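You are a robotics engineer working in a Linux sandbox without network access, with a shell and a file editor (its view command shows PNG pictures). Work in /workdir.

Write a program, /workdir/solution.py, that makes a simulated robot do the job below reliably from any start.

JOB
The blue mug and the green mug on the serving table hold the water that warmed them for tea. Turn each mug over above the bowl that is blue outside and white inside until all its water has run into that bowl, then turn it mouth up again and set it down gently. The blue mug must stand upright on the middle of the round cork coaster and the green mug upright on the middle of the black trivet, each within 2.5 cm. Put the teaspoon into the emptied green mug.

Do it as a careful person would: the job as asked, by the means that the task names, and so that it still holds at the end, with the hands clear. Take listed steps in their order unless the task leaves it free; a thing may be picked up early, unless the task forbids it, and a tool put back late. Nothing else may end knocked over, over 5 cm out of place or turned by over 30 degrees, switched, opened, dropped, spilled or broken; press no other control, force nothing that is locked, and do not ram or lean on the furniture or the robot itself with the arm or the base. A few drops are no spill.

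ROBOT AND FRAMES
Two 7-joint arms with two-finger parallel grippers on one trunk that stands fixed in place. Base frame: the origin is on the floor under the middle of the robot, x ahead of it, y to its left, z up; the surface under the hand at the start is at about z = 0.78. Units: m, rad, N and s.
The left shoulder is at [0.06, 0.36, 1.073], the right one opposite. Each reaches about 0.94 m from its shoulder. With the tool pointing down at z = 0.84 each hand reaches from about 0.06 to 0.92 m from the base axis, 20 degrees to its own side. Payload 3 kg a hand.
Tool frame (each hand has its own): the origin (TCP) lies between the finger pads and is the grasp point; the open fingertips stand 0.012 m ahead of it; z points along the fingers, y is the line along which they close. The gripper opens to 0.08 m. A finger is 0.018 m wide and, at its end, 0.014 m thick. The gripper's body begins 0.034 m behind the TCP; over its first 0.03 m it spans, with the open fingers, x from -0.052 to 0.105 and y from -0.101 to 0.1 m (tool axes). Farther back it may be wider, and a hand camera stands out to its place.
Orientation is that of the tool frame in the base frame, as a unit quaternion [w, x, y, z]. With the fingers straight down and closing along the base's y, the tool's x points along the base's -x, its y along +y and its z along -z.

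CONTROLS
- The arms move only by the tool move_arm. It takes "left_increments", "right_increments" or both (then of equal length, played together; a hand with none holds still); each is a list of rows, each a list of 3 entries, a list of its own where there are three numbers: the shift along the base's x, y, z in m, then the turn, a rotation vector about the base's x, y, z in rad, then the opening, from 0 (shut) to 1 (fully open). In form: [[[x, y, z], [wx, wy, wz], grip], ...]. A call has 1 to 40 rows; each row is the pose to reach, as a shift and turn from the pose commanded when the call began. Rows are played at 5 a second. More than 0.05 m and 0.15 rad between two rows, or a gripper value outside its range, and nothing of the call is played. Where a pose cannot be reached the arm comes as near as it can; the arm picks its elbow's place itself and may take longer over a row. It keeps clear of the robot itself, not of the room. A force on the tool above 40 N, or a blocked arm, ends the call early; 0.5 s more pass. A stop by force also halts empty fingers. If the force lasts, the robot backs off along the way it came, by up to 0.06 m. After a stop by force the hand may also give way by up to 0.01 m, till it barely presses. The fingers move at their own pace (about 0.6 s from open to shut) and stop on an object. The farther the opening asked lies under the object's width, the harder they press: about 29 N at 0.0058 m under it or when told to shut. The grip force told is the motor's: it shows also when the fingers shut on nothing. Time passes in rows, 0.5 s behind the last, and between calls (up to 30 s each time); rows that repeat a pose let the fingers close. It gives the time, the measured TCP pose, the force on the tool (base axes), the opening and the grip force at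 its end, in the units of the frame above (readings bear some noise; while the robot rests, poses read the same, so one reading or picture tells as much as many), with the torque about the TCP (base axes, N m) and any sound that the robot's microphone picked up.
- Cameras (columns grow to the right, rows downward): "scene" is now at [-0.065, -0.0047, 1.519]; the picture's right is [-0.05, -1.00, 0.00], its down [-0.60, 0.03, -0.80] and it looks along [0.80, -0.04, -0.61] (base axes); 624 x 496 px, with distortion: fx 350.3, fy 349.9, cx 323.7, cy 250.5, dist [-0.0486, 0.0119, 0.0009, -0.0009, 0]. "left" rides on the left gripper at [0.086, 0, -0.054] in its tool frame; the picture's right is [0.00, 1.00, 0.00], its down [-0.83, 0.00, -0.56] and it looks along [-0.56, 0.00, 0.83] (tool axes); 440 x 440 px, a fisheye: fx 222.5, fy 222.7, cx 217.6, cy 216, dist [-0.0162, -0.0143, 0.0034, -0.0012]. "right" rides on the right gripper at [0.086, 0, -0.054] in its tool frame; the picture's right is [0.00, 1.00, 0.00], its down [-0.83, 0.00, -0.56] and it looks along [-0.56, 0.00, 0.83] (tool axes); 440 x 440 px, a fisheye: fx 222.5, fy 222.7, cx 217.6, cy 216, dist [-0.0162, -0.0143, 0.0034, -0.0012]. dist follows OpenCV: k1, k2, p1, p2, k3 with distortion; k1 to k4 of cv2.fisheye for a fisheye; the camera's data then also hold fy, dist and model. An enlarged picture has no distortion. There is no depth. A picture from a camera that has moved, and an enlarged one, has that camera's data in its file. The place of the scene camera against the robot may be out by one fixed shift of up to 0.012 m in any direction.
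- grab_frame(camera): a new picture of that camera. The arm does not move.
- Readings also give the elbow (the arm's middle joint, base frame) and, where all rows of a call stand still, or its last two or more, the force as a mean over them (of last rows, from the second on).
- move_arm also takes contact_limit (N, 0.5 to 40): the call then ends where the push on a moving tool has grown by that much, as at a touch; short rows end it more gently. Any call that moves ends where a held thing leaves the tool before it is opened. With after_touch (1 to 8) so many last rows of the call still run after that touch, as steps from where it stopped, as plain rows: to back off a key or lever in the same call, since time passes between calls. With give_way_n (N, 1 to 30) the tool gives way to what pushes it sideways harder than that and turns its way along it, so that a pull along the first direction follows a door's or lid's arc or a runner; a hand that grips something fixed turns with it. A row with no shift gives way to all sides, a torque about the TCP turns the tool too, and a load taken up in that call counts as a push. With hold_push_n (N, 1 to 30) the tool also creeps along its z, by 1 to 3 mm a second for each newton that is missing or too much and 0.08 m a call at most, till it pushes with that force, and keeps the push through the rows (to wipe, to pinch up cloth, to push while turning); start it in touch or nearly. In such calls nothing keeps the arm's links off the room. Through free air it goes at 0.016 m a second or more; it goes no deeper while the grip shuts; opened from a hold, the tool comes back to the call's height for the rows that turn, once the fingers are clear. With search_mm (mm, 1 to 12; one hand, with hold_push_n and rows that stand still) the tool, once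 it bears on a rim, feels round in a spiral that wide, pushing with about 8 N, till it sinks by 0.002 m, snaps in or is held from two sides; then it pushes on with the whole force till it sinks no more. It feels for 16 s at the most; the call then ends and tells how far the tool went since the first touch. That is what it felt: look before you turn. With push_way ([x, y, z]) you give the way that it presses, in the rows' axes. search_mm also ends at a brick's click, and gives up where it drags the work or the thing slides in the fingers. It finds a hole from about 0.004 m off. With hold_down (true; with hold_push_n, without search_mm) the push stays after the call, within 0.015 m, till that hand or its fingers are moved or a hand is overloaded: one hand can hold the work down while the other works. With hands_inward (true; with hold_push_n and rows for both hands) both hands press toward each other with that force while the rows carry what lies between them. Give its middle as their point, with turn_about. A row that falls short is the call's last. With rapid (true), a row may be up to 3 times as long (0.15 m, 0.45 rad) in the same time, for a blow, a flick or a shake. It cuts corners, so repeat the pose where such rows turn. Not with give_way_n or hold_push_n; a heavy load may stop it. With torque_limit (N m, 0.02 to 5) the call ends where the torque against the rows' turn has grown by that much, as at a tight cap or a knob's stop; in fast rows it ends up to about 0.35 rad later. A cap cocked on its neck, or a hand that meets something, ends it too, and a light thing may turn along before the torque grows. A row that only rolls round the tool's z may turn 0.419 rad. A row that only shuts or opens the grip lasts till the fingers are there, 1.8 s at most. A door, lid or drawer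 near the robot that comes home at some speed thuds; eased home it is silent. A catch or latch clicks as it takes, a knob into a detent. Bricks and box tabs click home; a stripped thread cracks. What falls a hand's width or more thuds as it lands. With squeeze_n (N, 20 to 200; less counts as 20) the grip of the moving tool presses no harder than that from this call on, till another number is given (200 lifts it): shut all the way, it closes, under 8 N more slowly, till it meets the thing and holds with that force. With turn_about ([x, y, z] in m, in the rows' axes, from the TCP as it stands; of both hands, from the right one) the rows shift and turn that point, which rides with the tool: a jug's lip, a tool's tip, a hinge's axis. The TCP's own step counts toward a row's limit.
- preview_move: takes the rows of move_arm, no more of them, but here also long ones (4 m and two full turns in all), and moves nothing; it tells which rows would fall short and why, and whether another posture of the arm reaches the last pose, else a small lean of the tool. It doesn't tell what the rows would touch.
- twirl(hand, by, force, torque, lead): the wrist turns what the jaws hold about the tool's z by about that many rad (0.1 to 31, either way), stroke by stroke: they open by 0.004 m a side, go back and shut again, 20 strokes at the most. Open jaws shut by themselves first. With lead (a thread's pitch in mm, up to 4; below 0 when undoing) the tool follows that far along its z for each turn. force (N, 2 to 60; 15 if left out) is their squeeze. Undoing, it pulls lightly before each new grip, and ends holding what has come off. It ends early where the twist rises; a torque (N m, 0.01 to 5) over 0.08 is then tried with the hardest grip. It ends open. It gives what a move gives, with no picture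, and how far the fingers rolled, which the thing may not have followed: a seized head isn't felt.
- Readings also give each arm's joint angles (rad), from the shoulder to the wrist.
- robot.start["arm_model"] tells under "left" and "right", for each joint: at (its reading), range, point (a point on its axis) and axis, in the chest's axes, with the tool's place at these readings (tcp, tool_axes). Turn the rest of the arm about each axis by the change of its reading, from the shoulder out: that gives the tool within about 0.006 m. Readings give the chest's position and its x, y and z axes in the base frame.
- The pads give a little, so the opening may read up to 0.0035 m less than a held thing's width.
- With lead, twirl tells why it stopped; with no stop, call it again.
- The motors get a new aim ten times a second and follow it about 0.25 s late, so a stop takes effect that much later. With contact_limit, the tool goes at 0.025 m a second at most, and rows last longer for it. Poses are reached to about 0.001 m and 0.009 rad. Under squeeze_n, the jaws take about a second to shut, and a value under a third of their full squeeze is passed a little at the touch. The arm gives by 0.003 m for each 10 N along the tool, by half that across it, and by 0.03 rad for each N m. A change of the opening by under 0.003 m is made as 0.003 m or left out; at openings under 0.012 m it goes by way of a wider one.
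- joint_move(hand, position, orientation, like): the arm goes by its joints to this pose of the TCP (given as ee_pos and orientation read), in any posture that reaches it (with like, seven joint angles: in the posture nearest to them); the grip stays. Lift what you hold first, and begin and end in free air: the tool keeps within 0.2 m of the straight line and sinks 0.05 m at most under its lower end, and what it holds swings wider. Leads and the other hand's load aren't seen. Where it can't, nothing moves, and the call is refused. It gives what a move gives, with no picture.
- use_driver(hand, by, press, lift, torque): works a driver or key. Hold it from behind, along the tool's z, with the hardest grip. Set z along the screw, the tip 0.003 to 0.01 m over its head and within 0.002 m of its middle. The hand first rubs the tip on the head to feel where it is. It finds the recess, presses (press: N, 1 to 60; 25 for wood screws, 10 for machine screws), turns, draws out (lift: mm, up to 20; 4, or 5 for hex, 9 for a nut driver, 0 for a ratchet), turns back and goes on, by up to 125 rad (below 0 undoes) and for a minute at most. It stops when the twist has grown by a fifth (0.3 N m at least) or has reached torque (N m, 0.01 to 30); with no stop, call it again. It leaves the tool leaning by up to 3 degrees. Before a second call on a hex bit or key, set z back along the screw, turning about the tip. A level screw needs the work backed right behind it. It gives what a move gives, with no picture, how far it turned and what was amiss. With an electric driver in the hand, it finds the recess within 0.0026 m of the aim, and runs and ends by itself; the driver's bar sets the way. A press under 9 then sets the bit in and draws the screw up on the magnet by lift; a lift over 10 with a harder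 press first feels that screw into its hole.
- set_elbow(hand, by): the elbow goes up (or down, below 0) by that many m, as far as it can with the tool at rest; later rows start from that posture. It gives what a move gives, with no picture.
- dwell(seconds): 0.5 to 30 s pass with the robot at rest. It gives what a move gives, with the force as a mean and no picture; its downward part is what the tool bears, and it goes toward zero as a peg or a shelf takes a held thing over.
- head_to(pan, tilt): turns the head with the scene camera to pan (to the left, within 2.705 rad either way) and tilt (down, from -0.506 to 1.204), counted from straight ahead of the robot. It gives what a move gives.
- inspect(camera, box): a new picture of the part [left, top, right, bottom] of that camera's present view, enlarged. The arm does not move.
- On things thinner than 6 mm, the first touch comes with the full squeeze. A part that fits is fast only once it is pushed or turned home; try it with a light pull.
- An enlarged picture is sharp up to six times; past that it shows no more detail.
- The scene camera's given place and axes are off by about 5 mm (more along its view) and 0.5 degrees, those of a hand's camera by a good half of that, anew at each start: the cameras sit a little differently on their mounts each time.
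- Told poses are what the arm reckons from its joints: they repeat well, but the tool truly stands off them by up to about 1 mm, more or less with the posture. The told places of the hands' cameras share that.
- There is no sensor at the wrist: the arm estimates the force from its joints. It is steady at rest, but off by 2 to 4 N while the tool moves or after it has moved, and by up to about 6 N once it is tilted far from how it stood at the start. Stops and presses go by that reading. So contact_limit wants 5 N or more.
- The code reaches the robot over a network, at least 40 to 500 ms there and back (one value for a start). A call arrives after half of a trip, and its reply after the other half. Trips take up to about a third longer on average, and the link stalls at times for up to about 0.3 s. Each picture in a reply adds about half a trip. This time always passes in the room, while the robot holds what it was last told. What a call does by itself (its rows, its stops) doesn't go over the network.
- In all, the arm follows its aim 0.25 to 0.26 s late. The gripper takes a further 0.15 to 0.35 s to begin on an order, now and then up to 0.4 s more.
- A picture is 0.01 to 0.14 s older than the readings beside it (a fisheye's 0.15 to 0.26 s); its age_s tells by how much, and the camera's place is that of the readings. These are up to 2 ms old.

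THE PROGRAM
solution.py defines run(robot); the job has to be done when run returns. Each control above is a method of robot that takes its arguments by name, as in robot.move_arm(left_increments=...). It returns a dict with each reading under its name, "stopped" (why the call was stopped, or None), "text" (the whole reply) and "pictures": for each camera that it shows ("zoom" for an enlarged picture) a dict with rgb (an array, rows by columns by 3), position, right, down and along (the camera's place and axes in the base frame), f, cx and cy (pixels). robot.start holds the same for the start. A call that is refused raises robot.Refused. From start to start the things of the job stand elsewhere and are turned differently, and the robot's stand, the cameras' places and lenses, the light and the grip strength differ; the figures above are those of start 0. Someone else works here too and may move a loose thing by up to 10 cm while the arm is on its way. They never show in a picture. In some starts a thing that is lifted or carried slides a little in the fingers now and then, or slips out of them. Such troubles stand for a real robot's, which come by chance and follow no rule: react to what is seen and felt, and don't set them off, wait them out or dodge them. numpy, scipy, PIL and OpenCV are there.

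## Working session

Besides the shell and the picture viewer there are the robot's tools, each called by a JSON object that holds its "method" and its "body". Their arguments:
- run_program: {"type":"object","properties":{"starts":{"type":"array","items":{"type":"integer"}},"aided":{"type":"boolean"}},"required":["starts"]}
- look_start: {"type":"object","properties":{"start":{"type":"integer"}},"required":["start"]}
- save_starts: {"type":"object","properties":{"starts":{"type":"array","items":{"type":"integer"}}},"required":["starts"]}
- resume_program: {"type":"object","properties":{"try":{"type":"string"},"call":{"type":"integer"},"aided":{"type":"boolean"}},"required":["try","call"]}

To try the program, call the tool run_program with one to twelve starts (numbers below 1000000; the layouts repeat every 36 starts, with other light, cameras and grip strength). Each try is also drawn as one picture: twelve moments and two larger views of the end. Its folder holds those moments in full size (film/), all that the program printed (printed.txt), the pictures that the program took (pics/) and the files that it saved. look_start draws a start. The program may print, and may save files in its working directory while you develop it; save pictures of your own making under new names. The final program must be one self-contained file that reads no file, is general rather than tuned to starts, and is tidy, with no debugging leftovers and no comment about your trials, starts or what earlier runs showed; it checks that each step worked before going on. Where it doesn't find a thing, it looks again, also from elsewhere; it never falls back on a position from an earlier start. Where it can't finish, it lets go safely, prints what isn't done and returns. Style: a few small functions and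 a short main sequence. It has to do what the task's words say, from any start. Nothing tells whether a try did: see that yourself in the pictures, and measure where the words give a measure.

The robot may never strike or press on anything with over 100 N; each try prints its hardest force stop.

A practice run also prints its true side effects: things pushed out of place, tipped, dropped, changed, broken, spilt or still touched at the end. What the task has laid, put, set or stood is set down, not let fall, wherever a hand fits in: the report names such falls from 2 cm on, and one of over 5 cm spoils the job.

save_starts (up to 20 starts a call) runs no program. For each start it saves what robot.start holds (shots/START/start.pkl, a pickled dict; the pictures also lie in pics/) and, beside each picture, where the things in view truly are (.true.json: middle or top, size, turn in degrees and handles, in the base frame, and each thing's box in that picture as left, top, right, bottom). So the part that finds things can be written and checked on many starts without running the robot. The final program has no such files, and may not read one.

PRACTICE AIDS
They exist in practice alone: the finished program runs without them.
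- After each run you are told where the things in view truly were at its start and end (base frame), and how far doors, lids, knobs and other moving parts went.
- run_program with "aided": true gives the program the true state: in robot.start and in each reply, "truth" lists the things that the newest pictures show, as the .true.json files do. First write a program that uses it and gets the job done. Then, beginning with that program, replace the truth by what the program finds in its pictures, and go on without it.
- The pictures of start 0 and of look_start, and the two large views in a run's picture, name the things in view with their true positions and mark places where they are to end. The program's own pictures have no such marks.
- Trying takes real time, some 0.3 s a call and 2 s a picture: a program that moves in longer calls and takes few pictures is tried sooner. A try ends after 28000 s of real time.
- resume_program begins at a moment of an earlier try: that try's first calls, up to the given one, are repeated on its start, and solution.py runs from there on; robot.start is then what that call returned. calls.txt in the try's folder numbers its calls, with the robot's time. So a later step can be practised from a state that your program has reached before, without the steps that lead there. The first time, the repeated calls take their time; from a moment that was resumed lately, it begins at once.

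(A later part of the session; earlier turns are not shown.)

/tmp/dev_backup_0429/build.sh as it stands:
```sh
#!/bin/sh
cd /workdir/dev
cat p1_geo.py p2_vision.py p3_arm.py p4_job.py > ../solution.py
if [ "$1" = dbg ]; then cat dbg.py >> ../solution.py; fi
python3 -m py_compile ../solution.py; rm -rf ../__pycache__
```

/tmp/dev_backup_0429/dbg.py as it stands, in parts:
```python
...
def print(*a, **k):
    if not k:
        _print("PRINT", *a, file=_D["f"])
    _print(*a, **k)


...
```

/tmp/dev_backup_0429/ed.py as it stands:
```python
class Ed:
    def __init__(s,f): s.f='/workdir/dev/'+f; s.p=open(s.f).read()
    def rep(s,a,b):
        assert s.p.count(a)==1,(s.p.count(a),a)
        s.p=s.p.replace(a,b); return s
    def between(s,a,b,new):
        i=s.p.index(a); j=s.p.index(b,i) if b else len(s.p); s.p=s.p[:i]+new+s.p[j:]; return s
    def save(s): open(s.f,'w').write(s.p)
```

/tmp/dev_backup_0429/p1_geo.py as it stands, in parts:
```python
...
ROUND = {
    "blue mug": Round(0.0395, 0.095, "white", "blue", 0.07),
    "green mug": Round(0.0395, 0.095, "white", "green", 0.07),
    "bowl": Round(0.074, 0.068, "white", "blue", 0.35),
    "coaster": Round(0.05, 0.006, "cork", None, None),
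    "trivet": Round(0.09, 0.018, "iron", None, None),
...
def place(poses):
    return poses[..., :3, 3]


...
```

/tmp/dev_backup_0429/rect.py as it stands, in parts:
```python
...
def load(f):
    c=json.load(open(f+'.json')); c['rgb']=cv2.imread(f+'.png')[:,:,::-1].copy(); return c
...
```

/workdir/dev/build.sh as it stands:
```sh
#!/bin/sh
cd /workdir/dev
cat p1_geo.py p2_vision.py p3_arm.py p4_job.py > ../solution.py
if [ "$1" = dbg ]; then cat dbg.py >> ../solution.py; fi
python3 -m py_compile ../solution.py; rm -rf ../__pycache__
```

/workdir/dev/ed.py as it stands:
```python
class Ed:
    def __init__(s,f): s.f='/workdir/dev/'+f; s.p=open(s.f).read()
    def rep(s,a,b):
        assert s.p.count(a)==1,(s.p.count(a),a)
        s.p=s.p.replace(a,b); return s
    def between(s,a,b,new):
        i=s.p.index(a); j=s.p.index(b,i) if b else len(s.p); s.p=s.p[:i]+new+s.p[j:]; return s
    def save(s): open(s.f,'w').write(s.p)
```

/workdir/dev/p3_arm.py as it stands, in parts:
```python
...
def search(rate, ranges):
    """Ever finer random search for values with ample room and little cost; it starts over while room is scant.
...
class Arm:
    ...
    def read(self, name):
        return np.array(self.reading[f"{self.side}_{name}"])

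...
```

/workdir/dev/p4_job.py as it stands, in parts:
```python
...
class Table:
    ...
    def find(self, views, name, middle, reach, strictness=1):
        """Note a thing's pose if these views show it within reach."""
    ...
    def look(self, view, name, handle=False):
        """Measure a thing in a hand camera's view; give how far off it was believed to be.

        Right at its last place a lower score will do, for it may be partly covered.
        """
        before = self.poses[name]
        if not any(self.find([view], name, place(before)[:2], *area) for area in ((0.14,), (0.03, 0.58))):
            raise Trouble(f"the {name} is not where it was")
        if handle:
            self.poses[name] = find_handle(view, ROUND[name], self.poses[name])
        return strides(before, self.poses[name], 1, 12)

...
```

{"method": "resume_program", "body": {"try": "051_start201", "call": 171}}

```text
start 201: the program ran to its end; ended at 462 s after 10 calls; force stops 0; side effects: none; picture: runs/053_start201/film.png
truly, at the start (base frame, m): mug middle [0.858, 0.319, 0.827], turned 180.0 degrees; slop bowl middle [0.916, 0.084, 0.814], turned 173.0 degrees; coaster top [0.678, 0.356, 0.786], turned 135.0 degrees; mug middle [0.734, -0.144, 0.827], turned 180.0 degrees; trivet top [0.692, -0.36, 0.798], turned -11.0 degrees; teaspoon middle [0.777, 0.129, 0.787], turned 98.0 degrees; trivet middle [0.692, -0.36, 0.789], turned -11.0 degrees
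truly, at the end (base frame, m): mug middle [0.662, 0.356, 0.833], turned -180.0 degrees; slop bowl middle [0.916, 0.084, 0.814], turned 173.0 degrees; coaster top [0.678, 0.356, 0.786], turned 135.0 degrees; mug middle [0.676, -0.36, 0.845], turned -179.0 degrees; trivet top [0.692, -0.36, 0.798], turned -11.0 degrees; teaspoon middle [0.666, -0.107, 0.787], turned 47.0 degrees; trivet middle [0.692, -0.36, 0.789], turned -11.0 degrees; tea bag middle [0.883, -0.172, 0.784]; tea bag middle [0.884, -0.234, 0.784]; tumbler middle [0.96, -0.205, 0.826], turned -90.0 degrees; left serving table drawer middle [0.814, 0.146, 0.662], slid to 0.0 (shut 0.0, open 0.34); middle serving table drawer middle [0.814, -0.4, 0.662], slid to 0.0 (shut 0.0, open 0.34); coaster middle [0.678, 0.356, 0.783], turned 135.0 degrees; tumbler middle [1.08, -0.16, 0.826], turned -90.0 degrees; sugar bowl lid middle [1.07, 0.035, 0.856], turned -90.0 degrees
truly, parts that move: kettle switch turns from 0 (shut) to 14 (open) degrees: 0 at the start, 0 to 0 on the way, 0 at the end; left serving table drawer slides from 0 (shut) to 340 (open) mm: 0 at the start, 0 to 0 on the way, 0 at the end; kettle lid turns from 0 (shut) to 82 (open) degrees: -0 at the start, -0 to -0 on the way, -0 at the end; middle serving table drawer slides from 0 (shut) to 340 (open) mm: 0 at the start, 0 to 0 on the way, 0 at the end
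start 454.6 [0.6512, -0.1254, 0.7954] [-0.064, 0.903, 0.396, 0.152] [-2.0, 1.3, -0.1] 0.0439 0.1 None
shut 456.4 [0.6513, -0.1254, 0.7955] [-0.064, 0.903, 0.396, 0.152] [-1.8, 1.3, 0.1] 0.0068 23.5 None
up 457.7 [0.651, -0.1256, 0.8156] [-0.064, 0.903, 0.396, 0.151] [-2.7, -0.6, 1.1] 0.0068 24.4 None
up 459.1 [0.6504, -0.1261, 0.8354] [-0.064, 0.903, 0.396, 0.151] [-1.5, 1.2, 1.0] 0.0085 0.2 None
up 459.9 [0.6502, -0.1256, 0.8379] [-0.064, 0.903, 0.396, 0.152] [-1.8, -0.5, 0.7] 0.0 19.3 stopped in row 1 (right hand): the held thing left the tool; the commanded pose is now the measured one
up 461.2 [0.6504, -0.1257, 0.8581] [-0.064, 0.903, 0.396, 0.152] [-1.6, 1.3, 0.0] 0.0 18.6 None
```

```bash
cd /workdir/dev && cat > /tmp/e.py <<'EOF'
from ed import Ed
Ed('p4_job.py').rep('''for it may be partly covered.
        """
        before = self.poses[name]
        if not any(self.find([view], name, place(before)[:2], *area) for area in ((0.14,), (0.03, 0.58))):
''','''for it may be partly covered or lie in glare.
        """
        before, searches = self.poses[name], ((0.14, 1), (0.03, 0.58 if name in ROUND else 0.25))
        if not any(self.find([view], name, place(before)[:2], reach, strictness) for reach, strictness in searches):
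''').save()
EOF
PYTHONPATH=. python3 /tmp/e.py && cd .. && sh dev/build.sh && awk 'length>120' solution.py; cat > /tmp/st.py <<'EOF'
import glob,pickle,numpy as np,re
rows=[]
for d in sorted(glob.glob('/workdir/runs/04[4589]_*'))+sorted(glob.glob('/workdir/runs/05[02]_*')):
    try: L=pickle.load(open(d+'/log.pkl','rb'))
    except Exception: continue
    for n,_,name,tool,b,new,truth,pic in L:
        if name!='teaspoon': continue
        mid=(tool@new)[:3,3]
        if mid[2]<0.92: continue
        dr=[t for t in truth if 'trivet' in t['name'] and 'centre' in t]
        rows.append((d[-12:],mid.round(2),round(mid[0]-dr[0]['centre'][0],2) if dr else None))
print(len(rows)); print(np.sort([r[1][0] for r in rows])); print(np.sort([r[2] for r in rows if r[2] is not None]))
EOF
python3 /tmp/st.py
python3 - <<'EOF'
import glob,re
# where did slips happen
for d in sorted(glob.glob('/workdir/runs/0[345]*_*')):
    try: t=open(d+'/dbg.txt').read().split('\n')
    except Exception: continue
    if int(d.split('/')[-1][:3])<38: continue
    for i,l in enumerate(t):
        if 'slipped out' in l:
            prev=[x for x in t[max(0,i-8):i] if 'move_' in x][-3:]
            print(d[-12:],l.split(': the ')[-1][:10],[re.search(r'\[[^\]]*\]',x).group(0) for x in prev[-2:]])
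EOF
```

```text
59
[0.57 0.57 0.57 0.58 0.59 0.59 0.59 0.59 0.6  0.6  0.61 0.62 0.65 0.65
 0.65 0.65 0.65 0.66 0.66 0.66 0.67 0.68 0.68 0.69 0.7  0.71 0.72 0.72
 0.74 0.75 0.75 0.76 0.76 0.77 0.77 0.78 0.78 0.78 0.78 0.78 0.78 0.78
 0.78 0.79 0.79 0.79 0.79 0.79 0.79 0.79 0.79 0.79 0.8  0.81 0.81 0.81
 0.81 0.82 0.83]
[-0.13 -0.13 -0.12 -0.12 -0.12 -0.12 -0.11 -0.11 -0.1  -0.1  -0.09 -0.09
 -0.09 -0.08 -0.08 -0.05 -0.05 -0.02 -0.02 -0.02 -0.01 -0.   -0.    0.
  0.06  0.06  0.07  0.07  0.09  0.1   0.11  0.11  0.11  0.11  0.11  0.12
  0.12  0.12  0.12  0.12  0.12  0.13  0.13  0.13  0.13  0.13  0.13  0.13
  0.13  0.13  0.13  0.13  0.13  0.13  0.14  0.14  0.14]
/039_start14 green mug  ['[ 0.664 -0.196  0.967]', '[ 0.543 -0.202  0.971]']
/042_start23 green mug  ['[0.678 0.094 0.862]', '[0.678 0.094 0.943]']
/042_start23 green mug  ['[0.677 0.098 0.855]', '[0.677 0.098 0.912]']
/042_start23 teaspoon h ['[ 0.759 -0.128  0.794]', '[ 0.759 -0.128  0.898]']
/042_start41 green mug  ['[ 0.646 -0.132  0.855]', '[ 0.647 -0.132  0.925]']
045_start112 teaspoon h ['[ 0.708 -0.092  0.795]', '[ 0.708 -0.091  0.846]']
045_start112 teaspoon h ['[ 0.715 -0.093  0.795]', '[ 0.715 -0.093  0.944]']
045_start114 blue mug h ['[0.906 0.463 0.858]', '[0.905 0.463 0.909]']
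045_start114 teaspoon h ['[ 0.673 -0.007  0.794]', '[ 0.672 -0.007  0.876]']
045_start115 teaspoon h ['[ 0.604 -0.025  0.796]', '[ 0.604 -0.024  0.863]']
045_start123 teaspoon h ['[0.673 0.139 0.944]', '[ 0.794 -0.597  1.01 ]']
048_start128 blue mug h ['[0.86  0.461 0.857]', '[0.86  0.461 0.909]']
049_start115 green mug  ['[ 0.723 -0.112  0.861]', '[ 0.723 -0.112  0.925]']
049_start134 teaspoon h ['[0.686 0.006 0.796]', '[0.686 0.006 0.846]']
050_start122 teaspoon h ['[ 0.694 -0.112  0.795]', '[ 0.694 -0.112  0.938]']
050_start155 green mug  ['[ 0.699 -0.177  0.859]', '[ 0.698 -0.177  0.929]']
052_start201 green mug  ['[ 0.749 -0.145  0.856]', '[ 0.748 -0.146  0.966]']
052_start203 green mug  ['[0.679 0.1   0.857]', '[0.679 0.1   0.923]']
```

{"method": "run_program", "body": {"starts": [212,213,214,215,216,217,218,219,220,221,222,223]}}

```text
start 212: the program ran to its end; ended at 544 s after 217 calls; force stops 0; side effects: none; picture: runs/054_start212/film.png
truly, at the start (base frame, m): mug middle [0.872, 0.487, 0.827], turned 180.0 degrees; slop bowl middle [0.923, -0.006, 0.814], turned 7.0 degrees; coaster top [0.659, 0.414, 0.786], turned -177.0 degrees; mug middle [0.695, 0.022, 0.827], turned 180.0 degrees; trivet top [0.704, -0.185, 0.798], turned -21.0 degrees; teaspoon middle [0.648, 0.173, 0.787], turned -139.0 degrees; coaster middle [0.659, 0.414, 0.783], turned -177.0 degrees; trivet middle [0.704, -0.185, 0.789], turned -21.0 degrees
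truly, at the end (base frame, m): mug middle [0.646, 0.417, 0.833], turned 174.0 degrees; slop bowl middle [0.923, -0.006, 0.814], turned 7.0 degrees; coaster top [0.659, 0.414, 0.786], turned -177.0 degrees; mug middle [0.691, -0.186, 0.845], turned -176.0 degrees; trivet top [0.704, -0.185, 0.798], turned -21.0 degrees; teaspoon middle [0.694, -0.171, 0.868], turned -62.0 degrees; coaster middle [0.659, 0.414, 0.783], turned -177.0 degrees; sponge middle [0.925, -0.6, 0.796]
truly, parts that move: kettle switch turns from 0 (shut) to 14 (open) degrees: 0 at the start, 0 to 0 on the way, 0 at the end; kettle lid turns from 0 (shut) to 82 (open) degrees: -0 at the start, -0 to -0 on the way, -0 at the end; left serving table drawer slides from 0 (shut) to 340 (open) mm: 0 at the start, 0 to 0 on the way, 0 at the end; middle serving table drawer slides from 0 (shut) to 340 (open) mm: 0 at the start, 0 to 0 on the way, 0 at the end
Trying to empty the blue mug and stand it on the coaster: the blue mug has slid in the fingers.
Trying to put the teaspoon into the green mug: the teaspoon is not where it was.
Done.

start 213: the program ran to its end; ended at 405 s after 170 calls; force stops 0; side effects: none; picture: runs/054_start213/film.png
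truly, at the start (base frame, m): mug middle [0.777, 0.474, 0.827], turned 180.0 degrees; slop bowl middle [0.836, 0.079, 0.814], turned -128.0 degrees; coaster top [0.882, 0.323, 0.786], turned 8.0 degrees; mug middle [0.732, -0.092, 0.827], turned 180.0 degrees; trivet top [0.721, -0.39, 0.798], turned -10.0 degrees; teaspoon middle [0.686, 0.126, 0.787], turned -76.0 degrees; trivet middle [0.721, -0.39, 0.789], turned -10.0 degrees
truly, at the end (base frame, m): mug middle [0.869, 0.324, 0.833], turned 180.0 degrees; slop bowl middle [0.836, 0.079, 0.814], turned -128.0 degrees; coaster top [0.882, 0.323, 0.786], turned 8.0 degrees; mug middle [0.71, -0.384, 0.845], turned 159.0 degrees; teaspoon middle [0.726, -0.372, 0.867], turned -86.0 degrees; trivet middle [0.721, -0.39, 0.789], turned -10.0 degrees; sponge middle [0.925, -0.6, 0.796]
truly, parts that move: kettle switch turns from 0 (shut) to 14 (open) degrees: 0 at the start, 0 to 0 on the way, 0 at the end; left serving table drawer slides from 0 (shut) to 340 (open) mm: 0 at the start, 0 to 0 on the way, 0 at the end; kettle lid turns from 0 (shut) to 82 (open) degrees: -0 at the start, -0 to -0 on the way, -0 at the end; middle serving table drawer slides from 0 (shut) to 340 (open) mm: 0 at the start, 0 to 0 on the way, 0 at the end
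Done.

start 214: the program ran to its end; ended at 465 s after 180 calls; force stops 0; side effects: none; picture: runs/054_start214/film.png
truly, at the start (base frame, m): mug middle [0.869, 0.502, 0.827], turned 180.0 degrees; slop bowl middle [0.887, 0.142, 0.814], turned 160.0 degrees; coaster top [0.663, 0.262, 0.786], turned -87.0 degrees; mug middle [0.675, -0.099, 0.827], turned 180.0 degrees; trivet top [0.712, -0.297, 0.798], turned -51.0 degrees; teaspoon middle [0.667, 0.124, 0.787], turned 100.0 degrees; coaster middle [0.663, 0.262, 0.783], turned -87.0 degrees
truly, at the end (base frame, m): mug middle [0.649, 0.264, 0.833], turned 178.0 degrees; slop bowl middle [0.887, 0.142, 0.814], turned 160.0 degrees; coaster top [0.663, 0.262, 0.786], turned -87.0 degrees; mug middle [0.694, -0.297, 0.845], turned 178.0 degrees; trivet top [0.712, -0.297, 0.798], turned -51.0 degrees; teaspoon middle [0.717, -0.312, 0.875], turned 101.0 degrees; trivet middle [0.712, -0.297, 0.789], turned -51.0 degrees; sponge middle [0.925, -0.6, 0.796]
truly, parts that move: kettle switch turns from 0 (shut) to 14 (open) degrees: 0 at the start, 0 to 0 on the way, 0 at the end; kettle lid turns from 0 (shut) to 82 (open) degrees: -0 at the start, -0 to -0 on the way, -0 at the end; left serving table drawer slides from 0 (shut) to 340 (open) mm: 0 at the start, 0 to 0 on the way, 0 at the end; middle serving table drawer slides from 0 (shut) to 340 (open) mm: 0 at the start, 0 to 0 on the way, 0 at the end
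Trying to empty the green mug and stand it on the trivet: the left hand met something on its way.
Done.

start 215: the program ran to its end; ended at 364 s after 161 calls; force stops 0; side effects: none; picture: runs/054_start215/film.png
truly, at the start (base frame, m): mug middle [0.839, 0.357, 0.827], turned 180.0 degrees; slop bowl middle [0.83, 0.136, 0.814], turned -66.0 degrees; coaster top [0.676, 0.383, 0.786], turned 1.0 degrees; mug middle [0.604, -0.199, 0.827], turned 180.0 degrees; trivet top [0.66, -0.494, 0.798], turned 157.0 degrees; teaspoon middle [0.683, -0.04, 0.787], turned -98.0 degrees; coaster middle [0.676, 0.383, 0.783], turned 1.0 degrees
truly, at the end (base frame, m): mug middle [0.659, 0.386, 0.833], turned 174.0 degrees; slop bowl middle [0.83, 0.136, 0.814], turned -66.0 degrees; coaster top [0.676, 0.383, 0.786], turned 1.0 degrees; mug middle [0.647, -0.492, 0.845], turned 179.0 degrees; trivet top [0.66, -0.494, 0.798], turned 157.0 degrees; teaspoon middle [0.668, -0.475, 0.867], turned -103.0 degrees; trivet middle [0.66, -0.494, 0.789], turned 157.0 degrees; coaster middle [0.676, 0.383, 0.783], turned 1.0 degrees; sponge middle [0.875, -0.7, 0.796]
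truly, parts that move: kettle lid turns from 0 (shut) to 82 (open) degrees: -0 at the start, -0 to -0 on the way, -0 at the end; kettle switch turns from 0 (shut) to 14 (open) degrees: 0 at the start, 0 to 0 on the way, 0 at the end; left serving table drawer slides from 0 (shut) to 340 (open) mm: 0 at the start, 0 to 0 on the way, 0 at the end; middle serving table drawer slides from 0 (shut) to 340 (open) mm: 0 at the start, 0 to 0 on the way, 0 at the end
Trying to put the teaspoon into the green mug: the teaspoon has slipped out of the fingers.
Done.

start 216: the program ran to its end; ended at 384 s after 153 calls; force stops 0; side effects: none; picture: runs/054_start216/film.png
truly, at the start (base frame, m): mug middle [0.823, 0.312, 0.827], turned 180.0 degrees; slop bowl middle [0.804, -0.01, 0.814], turned 93.0 degrees; coaster top [0.62, 0.394, 0.786], turned 99.0 degrees; mug middle [0.705, -0.154, 0.827], turned 180.0 degrees; trivet top [0.641, -0.318, 0.798], turned 79.0 degrees; teaspoon middle [0.599, 0.06, 0.787], turned -52.0 degrees; trivet middle [0.641, -0.318, 0.789], turned 79.0 degrees
truly, at the end (base frame, m): mug middle [0.604, 0.396, 0.833], turned 179.0 degrees; slop bowl middle [0.804, -0.01, 0.814], turned 93.0 degrees; coaster top [0.62, 0.394, 0.786], turned 99.0 degrees; mug middle [0.628, -0.316, 0.845], turned -180.0 degrees; trivet top [0.641, -0.318, 0.798], turned 79.0 degrees; teaspoon middle [0.646, -0.301, 0.866], turned -117.0 degrees; coaster middle [0.62, 0.394, 0.783], turned 99.0 degrees; sponge middle [0.875, -0.65, 0.796]; trivet middle [0.641, -0.318, 0.789], turned 79.0 degrees
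truly, parts that move: kettle switch turns from 0 (shut) to 14 (open) degrees: 0 at the start, 0 to 0 on the way, 0 at the end; kettle lid turns from 0 (shut) to 82 (open) degrees: -0 at the start, -0 to -0 on the way, -0 at the end; left serving table drawer slides from 0 (shut) to 340 (open) mm: 0 at the start, 0 to 0 on the way, 0 at the end; middle serving table drawer slides from 0 (shut) to 340 (open) mm: 0 at the start, 0 to 0 on the way, 0 at the end
Trying to put the teaspoon into the green mug: the teaspoon is not where the hand was going.
Done.

start 217: the program ran to its end; ended at 440 s after 191 calls; force stops 0; side effects: none; picture: runs/054_start217/film.png
truly, at the start (base frame, m): mug middle [0.739, 0.273, 0.827], turned 180.0 degrees; slop bowl middle [0.856, 0.029, 0.814], turned 68.0 degrees; coaster top [0.664, 0.141, 0.786], turned -94.0 degrees; mug middle [0.599, -0.187, 0.827], turned 180.0 degrees; trivet top [0.659, -0.545, 0.798], turned -101.0 degrees; teaspoon middle [0.656, -0.102, 0.787], turned -170.0 degrees; coaster middle [0.664, 0.141, 0.783], turned -94.0 degrees; trivet middle [0.659, -0.545, 0.789], turned -101.0 degrees; tea bag middle [0.834, -0.284, 0.784]
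truly, at the end (base frame, m): mug middle [0.651, 0.142, 0.833], turned -180.0 degrees; slop bowl middle [0.856, 0.029, 0.814], turned 68.0 degrees; coaster top [0.664, 0.141, 0.786], turned -94.0 degrees; mug middle [0.644, -0.545, 0.845], turned -179.0 degrees; trivet top [0.659, -0.545, 0.798], turned -101.0 degrees; teaspoon middle [0.663, -0.526, 0.867], turned -90.0 degrees; trivet middle [0.659, -0.545, 0.789], turned -101.0 degrees; sponge middle [0.875, -0.7, 0.796]
truly, parts that move: kettle switch turns from 0 (shut) to 14 (open) degrees: 0 at the start, 0 to 0 on the way, 0 at the end; kettle lid turns from 0 (shut) to 82 (open) degrees: -0 at the start, -0 to -0 on the way, -0 at the end; left serving table drawer slides from 0 (shut) to 340 (open) mm: 0 at the start, 0 to 0 on the way, 0 at the end; middle serving table drawer slides from 0 (shut) to 340 (open) mm: 0 at the start, 0 to 0 on the way, 0 at the end; dial turns from 0 (shut) to 355 (open) degrees: 0 at the start, 0 to 0 on the way, 0 at the end
Trying to empty the green mug and stand it on the trivet: the mug does not show between the fingers.
Trying to empty the green mug and stand it on the trivet: the mug does not show between the fingers.
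Done.

start 218: the program ran to its end; ended at 499 s after 194 calls; force stops 0; side effects: none; picture: runs/054_start218/film.png
truly, at the start (base frame, m): mug middle [0.788, 0.176, 0.827], turned 180.0 degrees; slop bowl middle [0.901, -0.116, 0.814], turned -92.0 degrees; coaster top [0.66, 0.198, 0.786], turned 176.0 degrees; mug middle [0.665, -0.276, 0.827], turned 180.0 degrees; trivet top [0.676, -0.521, 0.798], turned -176.0 degrees; teaspoon middle [0.649, -0.152, 0.787], turned -100.0 degrees; coaster middle [0.66, 0.198, 0.783], turned 176.0 degrees; trivet middle [0.676, -0.521, 0.789], turned -176.0 degrees
truly, at the end (base frame, m): mug middle [0.65, 0.193, 0.833], turned -141.0 degrees; slop bowl middle [0.901, -0.116, 0.814], turned -92.0 degrees; coaster top [0.66, 0.198, 0.786], turned 176.0 degrees; mug middle [0.663, -0.519, 0.845], turned 180.0 degrees; trivet top [0.676, -0.521, 0.798], turned -176.0 degrees; teaspoon middle [0.679, -0.502, 0.867], turned -87.0 degrees; trivet middle [0.676, -0.521, 0.789], turned -176.0 degrees; sponge middle [0.925, -0.7, 0.796]
truly, parts that move: left serving table drawer slides from 0 (shut) to 340 (open) mm: 0 at the start, 0 to 0 on the way, 0 at the end; kettle switch turns from 0 (shut) to 14 (open) degrees: 0 at the start, 0 to 0 on the way, 0 at the end; kettle lid turns from 0 (shut) to 82 (open) degrees: -0 at the start, -0 to -0 on the way, -0 at the end; middle serving table drawer slides from 0 (shut) to 340 (open) mm: 0 at the start, 0 to 0 on the way, 0 at the end
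Trying to empty the green mug and stand it on the trivet: the mug does not show between the fingers.
Done.

start 219: the program ran to its end; ended at 369 s after 140 calls; force stops 0; side effects: none; picture: runs/054_start219/film.png
truly, at the start (base frame, m): mug middle [0.865, 0.39, 0.827], turned 180.0 degrees; slop bowl middle [0.836, 0.076, 0.814], turned -72.0 degrees; coaster top [0.599, 0.319, 0.786], turned -106.0 degrees; mug middle [0.624, -0.284, 0.827], turned 180.0 degrees; trivet top [0.66, -0.457, 0.798], turned -109.0 degrees; teaspoon middle [0.587, 0.001, 0.787], turned 54.0 degrees; trivet middle [0.66, -0.457, 0.789], turned -109.0 degrees; coaster middle [0.599, 0.319, 0.783], turned -106.0 degrees; tea bag middle [0.834, -0.234, 0.784]; tea bag middle [0.833, -0.172, 0.784]
truly, at the end (base frame, m): mug middle [0.585, 0.321, 0.833], turned -179.0 degrees; slop bowl middle [0.836, 0.076, 0.814], turned -72.0 degrees; coaster top [0.599, 0.319, 0.786], turned -106.0 degrees; mug middle [0.65, -0.454, 0.845], turned 172.0 degrees; trivet top [0.66, -0.457, 0.798], turned -109.0 degrees; teaspoon middle [0.664, -0.433, 0.87], turned -80.0 degrees; trivet middle [0.66, -0.457, 0.789], turned -109.0 degrees; sponge middle [0.875, -0.65, 0.796]; coaster middle [0.599, 0.319, 0.783], turned -106.0 degrees
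truly, parts that move: kettle lid turns from 0 (shut) to 82 (open) degrees: -0 at the start, -0 to -0 on the way, -0 at the end; kettle switch turns from 0 (shut) to 14 (open) degrees: 0 at the start, 0 to 0 on the way, 0 at the end; left serving table drawer slides from 0 (shut) to 340 (open) mm: 0 at the start, 0 to 0 on the way, 0 at the end; middle serving table drawer slides from 0 (shut) to 340 (open) mm: 0 at the start, 0 to 0 on the way, 0 at the end
Done.

start 220: the program ran to its end; ended at 477 s after 193 calls; force stops 0; side effects: none; picture: runs/054_start220/film.png
truly, at the start (base frame, m): mug middle [0.908, 0.154, 0.827], turned 180.0 degrees; slop bowl middle [0.916, -0.07, 0.814], turned 90.0 degrees; coaster top [0.807, 0.284, 0.786], turned -138.0 degrees; mug middle [0.715, -0.183, 0.827], turned 180.0 degrees; trivet top [0.71, -0.55, 0.798], turned -26.0 degrees; teaspoon middle [0.749, -0.093, 0.787], turned -4.0 degrees
truly, at the end (base frame, m): mug middle [0.792, 0.286, 0.833], turned 180.0 degrees; slop bowl middle [0.916, -0.07, 0.814], turned 90.0 degrees; coaster top [0.807, 0.284, 0.786], turned -138.0 degrees; mug middle [0.697, -0.55, 0.845], turned 180.0 degrees; trivet top [0.71, -0.55, 0.798], turned -26.0 degrees; teaspoon middle [0.711, -0.568, 0.875], turned 75.0 degrees; trivet middle [0.71, -0.55, 0.789], turned -26.0 degrees; sponge middle [0.925, -0.7, 0.796]
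truly, parts that move: left serving table drawer slides from 0 (shut) to 340 (open) mm: 0 at the start, 0 to 0 on the way, 0 at the end; kettle switch turns from 0 (shut) to 14 (open) degrees: 0 at the start, 0 to 0 on the way, 0 at the end; kettle lid turns from 0 (shut) to 82 (open) degrees: -0 at the start, -0 to -0 on the way, -0 at the end; middle serving table drawer slides from 0 (shut) to 340 (open) mm: 0 at the start, 0 to 0 on the way, 0 at the end
Done.

start 221: the program ran to its end; ended at 439 s after 170 calls; force stops 0; side effects: none; picture: runs/054_start221/film.png
truly, at the start (base frame, m): mug middle [0.955, 0.405, 0.827], turned 180.0 degrees; slop bowl middle [0.694, 0.195, 0.814], turned -113.0 degrees; coaster top [0.719, 0.41, 0.786], turned -166.0 degrees; mug middle [0.629, -0.132, 0.827], turned 180.0 degrees; trivet top [0.646, -0.401, 0.798], turned 39.0 degrees; teaspoon middle [0.712, 0.035, 0.787], turned 0.0 degrees; tea bag middle [0.833, -0.172, 0.784]; tea bag middle [0.834, -0.234, 0.784]; trivet middle [0.646, -0.401, 0.789], turned 39.0 degrees
truly, at the end (base frame, m): mug middle [0.707, 0.405, 0.833], turned -162.0 degrees; slop bowl middle [0.694, 0.195, 0.814], turned -113.0 degrees; coaster top [0.719, 0.41, 0.786], turned -166.0 degrees; mug middle [0.633, -0.4, 0.845], turned -179.0 degrees; trivet top [0.646, -0.401, 0.798], turned 39.0 degrees; teaspoon middle [0.649, -0.382, 0.867], turned -83.0 degrees; trivet middle [0.646, -0.401, 0.789], turned 39.0 degrees; coaster middle [0.719, 0.41, 0.783], turned -166.0 degrees; sponge middle [0.875, -0.65, 0.796]
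truly, parts that move: kettle lid turns from 0 (shut) to 82 (open) degrees: -0 at the start, -0 to -0 on the way, -0 at the end; kettle switch turns from 0 (shut) to 14 (open) degrees: 0 at the start, 0 to 0 on the way, 0 at the end; left serving table drawer slides from 0 (shut) to 340 (open) mm: 0 at the start, 0 to 0 on the way, 0 at the end; middle serving table drawer slides from 0 (shut) to 340 (open) mm: 0 at the start, 0 to 0 on the way, 0 at the end
Trying to put the teaspoon into the green mug: the teaspoon is not where the hand was going.
Done.

start 222: the program ran to its end; ended at 492 s after 174 calls; force stops 0; side effects: none; picture: runs/054_start222/film.png
truly, at the start (base frame, m): mug middle [0.948, 0.47, 0.827], turned 180.0 degrees; slop bowl middle [0.86, 0.092, 0.814], turned 134.0 degrees; coaster top [0.721, 0.4, 0.786], turned -78.0 degrees; mug middle [0.772, -0.118, 0.827], turned 180.0 degrees; trivet top [0.683, -0.353, 0.798], turned 2.0 degrees; teaspoon middle [0.655, 0.015, 0.787], turned -126.0 degrees
truly, at the end (base frame, m): mug middle [0.707, 0.4, 0.833], turned 176.0 degrees; slop bowl middle [0.86, 0.092, 0.814], turned 134.0 degrees; coaster top [0.721, 0.4, 0.786], turned -78.0 degrees; mug middle [0.674, -0.354, 0.845], turned -180.0 degrees; trivet top [0.683, -0.353, 0.798], turned 2.0 degrees; teaspoon middle [0.704, -0.34, 0.868], turned -110.0 degrees; coaster middle [0.721, 0.4, 0.783], turned -78.0 degrees; trivet middle [0.683, -0.353, 0.789], turned 2.0 degrees; sponge middle [0.925, -0.65, 0.796]
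truly, parts that move: kettle lid turns from 0 (shut) to 82 (open) degrees: -0 at the start, -0 to -0 on the way, -0 at the end; kettle switch turns from 0 (shut) to 14 (open) degrees: 0 at the start, 0 to 0 on the way, 0 at the end; left serving table drawer slides from 0 (shut) to 340 (open) mm: 0 at the start, 0 to 0 on the way, 0 at the end; middle serving table drawer slides from 0 (shut) to 340 (open) mm: 0 at the start, 0 to 0 on the way, 0 at the end
Trying to put the teaspoon into the green mug: the teaspoon is not where it was.
Done.

start 223: the program ran to its end; ended at 407 s after 156 calls; force stops 0; side effects: none; picture: runs/054_start223/film.png
truly, at the start (base frame, m): mug middle [0.814, 0.342, 0.827], turned 180.0 degrees; slop bowl middle [0.87, -0.065, 0.814], turned -4.0 degrees; coaster top [0.614, 0.24, 0.786], turned 23.0 degrees; mug middle [0.706, -0.112, 0.827], turned 180.0 degrees; trivet top [0.653, -0.329, 0.798], turned 71.0 degrees; teaspoon middle [0.645, 0.032, 0.787], turned 87.0 degrees; trivet middle [0.653, -0.329, 0.789], turned 71.0 degrees; coaster middle [0.614, 0.24, 0.783], turned 23.0 degrees; tea bag middle [0.834, -0.234, 0.784]; tea bag middle [0.833, -0.172, 0.784]
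truly, at the end (base frame, m): mug middle [0.6, 0.242, 0.833], turned 179.0 degrees; slop bowl middle [0.87, -0.065, 0.814], turned -4.0 degrees; coaster top [0.614, 0.24, 0.786], turned 23.0 degrees; mug middle [0.64, -0.328, 0.845], turned -180.0 degrees; trivet top [0.653, -0.329, 0.798], turned 71.0 degrees; teaspoon middle [0.664, -0.347, 0.867], turned 90.0 degrees; trivet middle [0.653, -0.329, 0.789], turned 71.0 degrees; sponge middle [0.875, -0.65, 0.796]
truly, parts that move: kettle switch turns from 0 (shut) to 14 (open) degrees: 0 at the start, 0 to 0 on the way, 0 at the end; kettle lid turns from 0 (shut) to 82 (open) degrees: -0 at the start, -0 to -0 on the way, -0 at the end; left serving table drawer slides from 0 (shut) to 340 (open) mm: 0 at the start, 0 to 0 on the way, 0 at the end; middle serving table drawer slides from 0 (shut) to 340 (open) mm: 0 at the start, 0 to 0 on the way, 0 at the end
Trying to put the teaspoon into the green mug: the teaspoon is not where the hand was going.
Done.
```

```bash
cd /workdir && ls runs/054_start214/film | tr '\n' ' '; cat > /tmp/ends.py <<'EOF'
import glob,cv2,numpy as np,sys
tiles=[]
for d in sorted(glob.glob(f'/workdir/runs/{sys.argv[1]}_*')):
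    z=sorted(glob.glob(d+'/pics/*_zoom.png'))
    # last survey's three zooms
    ims=[cv2.resize(cv2.imread(f),(260,208),interpolation=cv2.INTER_AREA) for f in z[-3:]]
    t=np.hstack(ims); cv2.putText(t,d[-3:],(4,16),0,0.6,(0,255,255),2); tiles.append(t)
rows=[np.hstack(tiles[i:i+2]) for i in range(0,len(tiles)-1,2)]
cv2.imwrite('/tmp/m.png',np.vstack(rows))
EOF
python3 /tmp/ends.py 054
```

```text
00_0s.png 01_23s.png 02_64s.png 03_90s.png 04_121s.png 05_142s.png 06_202s.png 07_269s.png 08_327s.png 09_385s.png 10_444s.png 11_465s.png 
```

View /tmp/m.png

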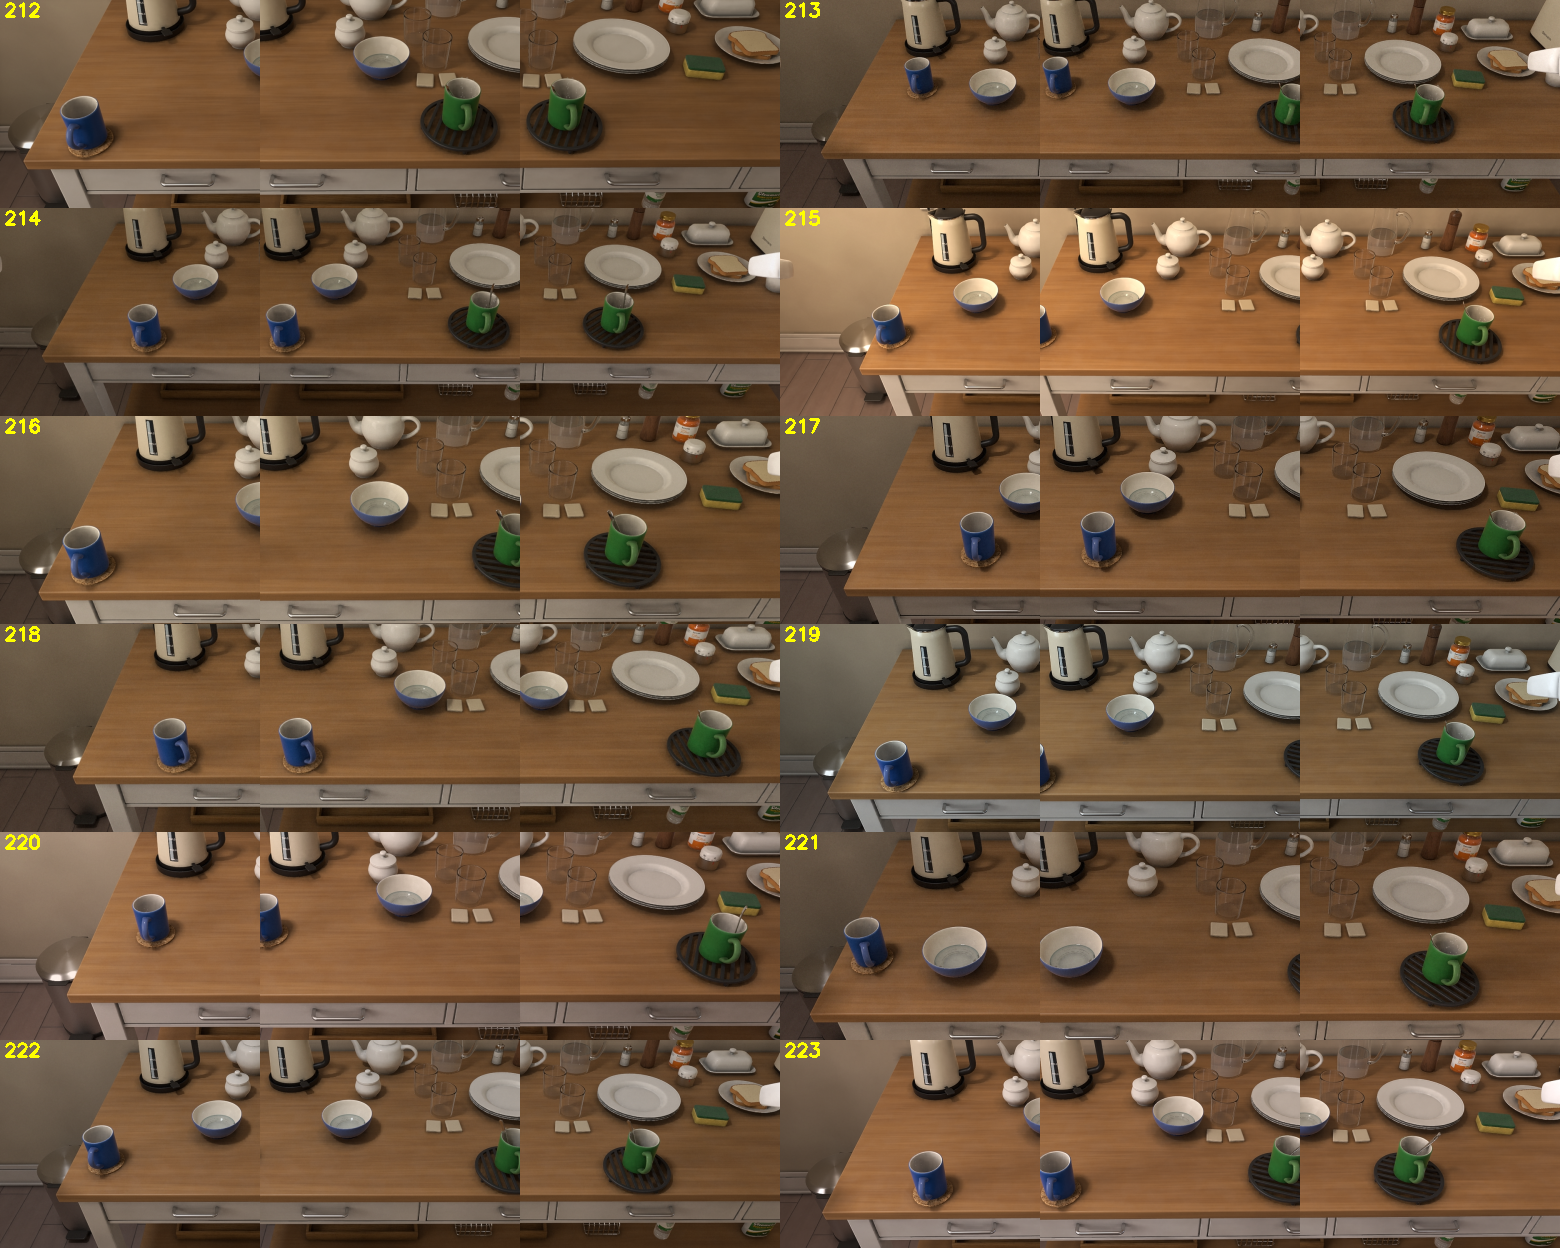

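```bash
cd /workdir && cat > /tmp/hand.py <<'EOF'
import glob,cv2,numpy as np,sys
d,a,b=sys.argv[1],int(sys.argv[2]),int(sys.argv[3])
calls=[int(l.split()[0]) for l in open(f'/workdir/runs/{d}/calls.txt') if l.split()[-1] in('grab_frame','inspect')]
js=[j for j in sorted(glob.glob(f'/workdir/runs/{d}/pics/*.json')) if '/000_' not in j and 'true' not in j]
fs=[(c,j[:-5]+'.png') for c,j in zip(calls,js) if ('left' in j or 'right' in j) and a<=c<=b]
T=[]
for c,f in fs:
    t=cv2.resize(cv2.imread(f),(220,220),interpolation=cv2.INTER_AREA); cv2.putText(t,f"{c} {f.split('_')[-1][0]}",(2,14),0,0.5,(0,255,255),1); T.append(t)
while len(T)%7: T.append(T[0]*0)
cv2.imwrite(sys.argv[4],np.vstack([np.hstack(T[i:i+7]) for i in range(0,len(T),7)]))
EOF
python3 /tmp/hand.py 054_start217 60 150 /tmp/a.png; python3 /tmp/hand.py 054_start218 85 160 /tmp/b.png; python3 /tmp/hand.py 054_start214 60 95 /tmp/c.png; python3 -c "
import cv2,numpy as np
cv2.imwrite('/tmp/m.png',np.vstack([cv2.imread(f'/tmp/{x}.png') for x in 'abc']))"
```

```text
(no output)
```

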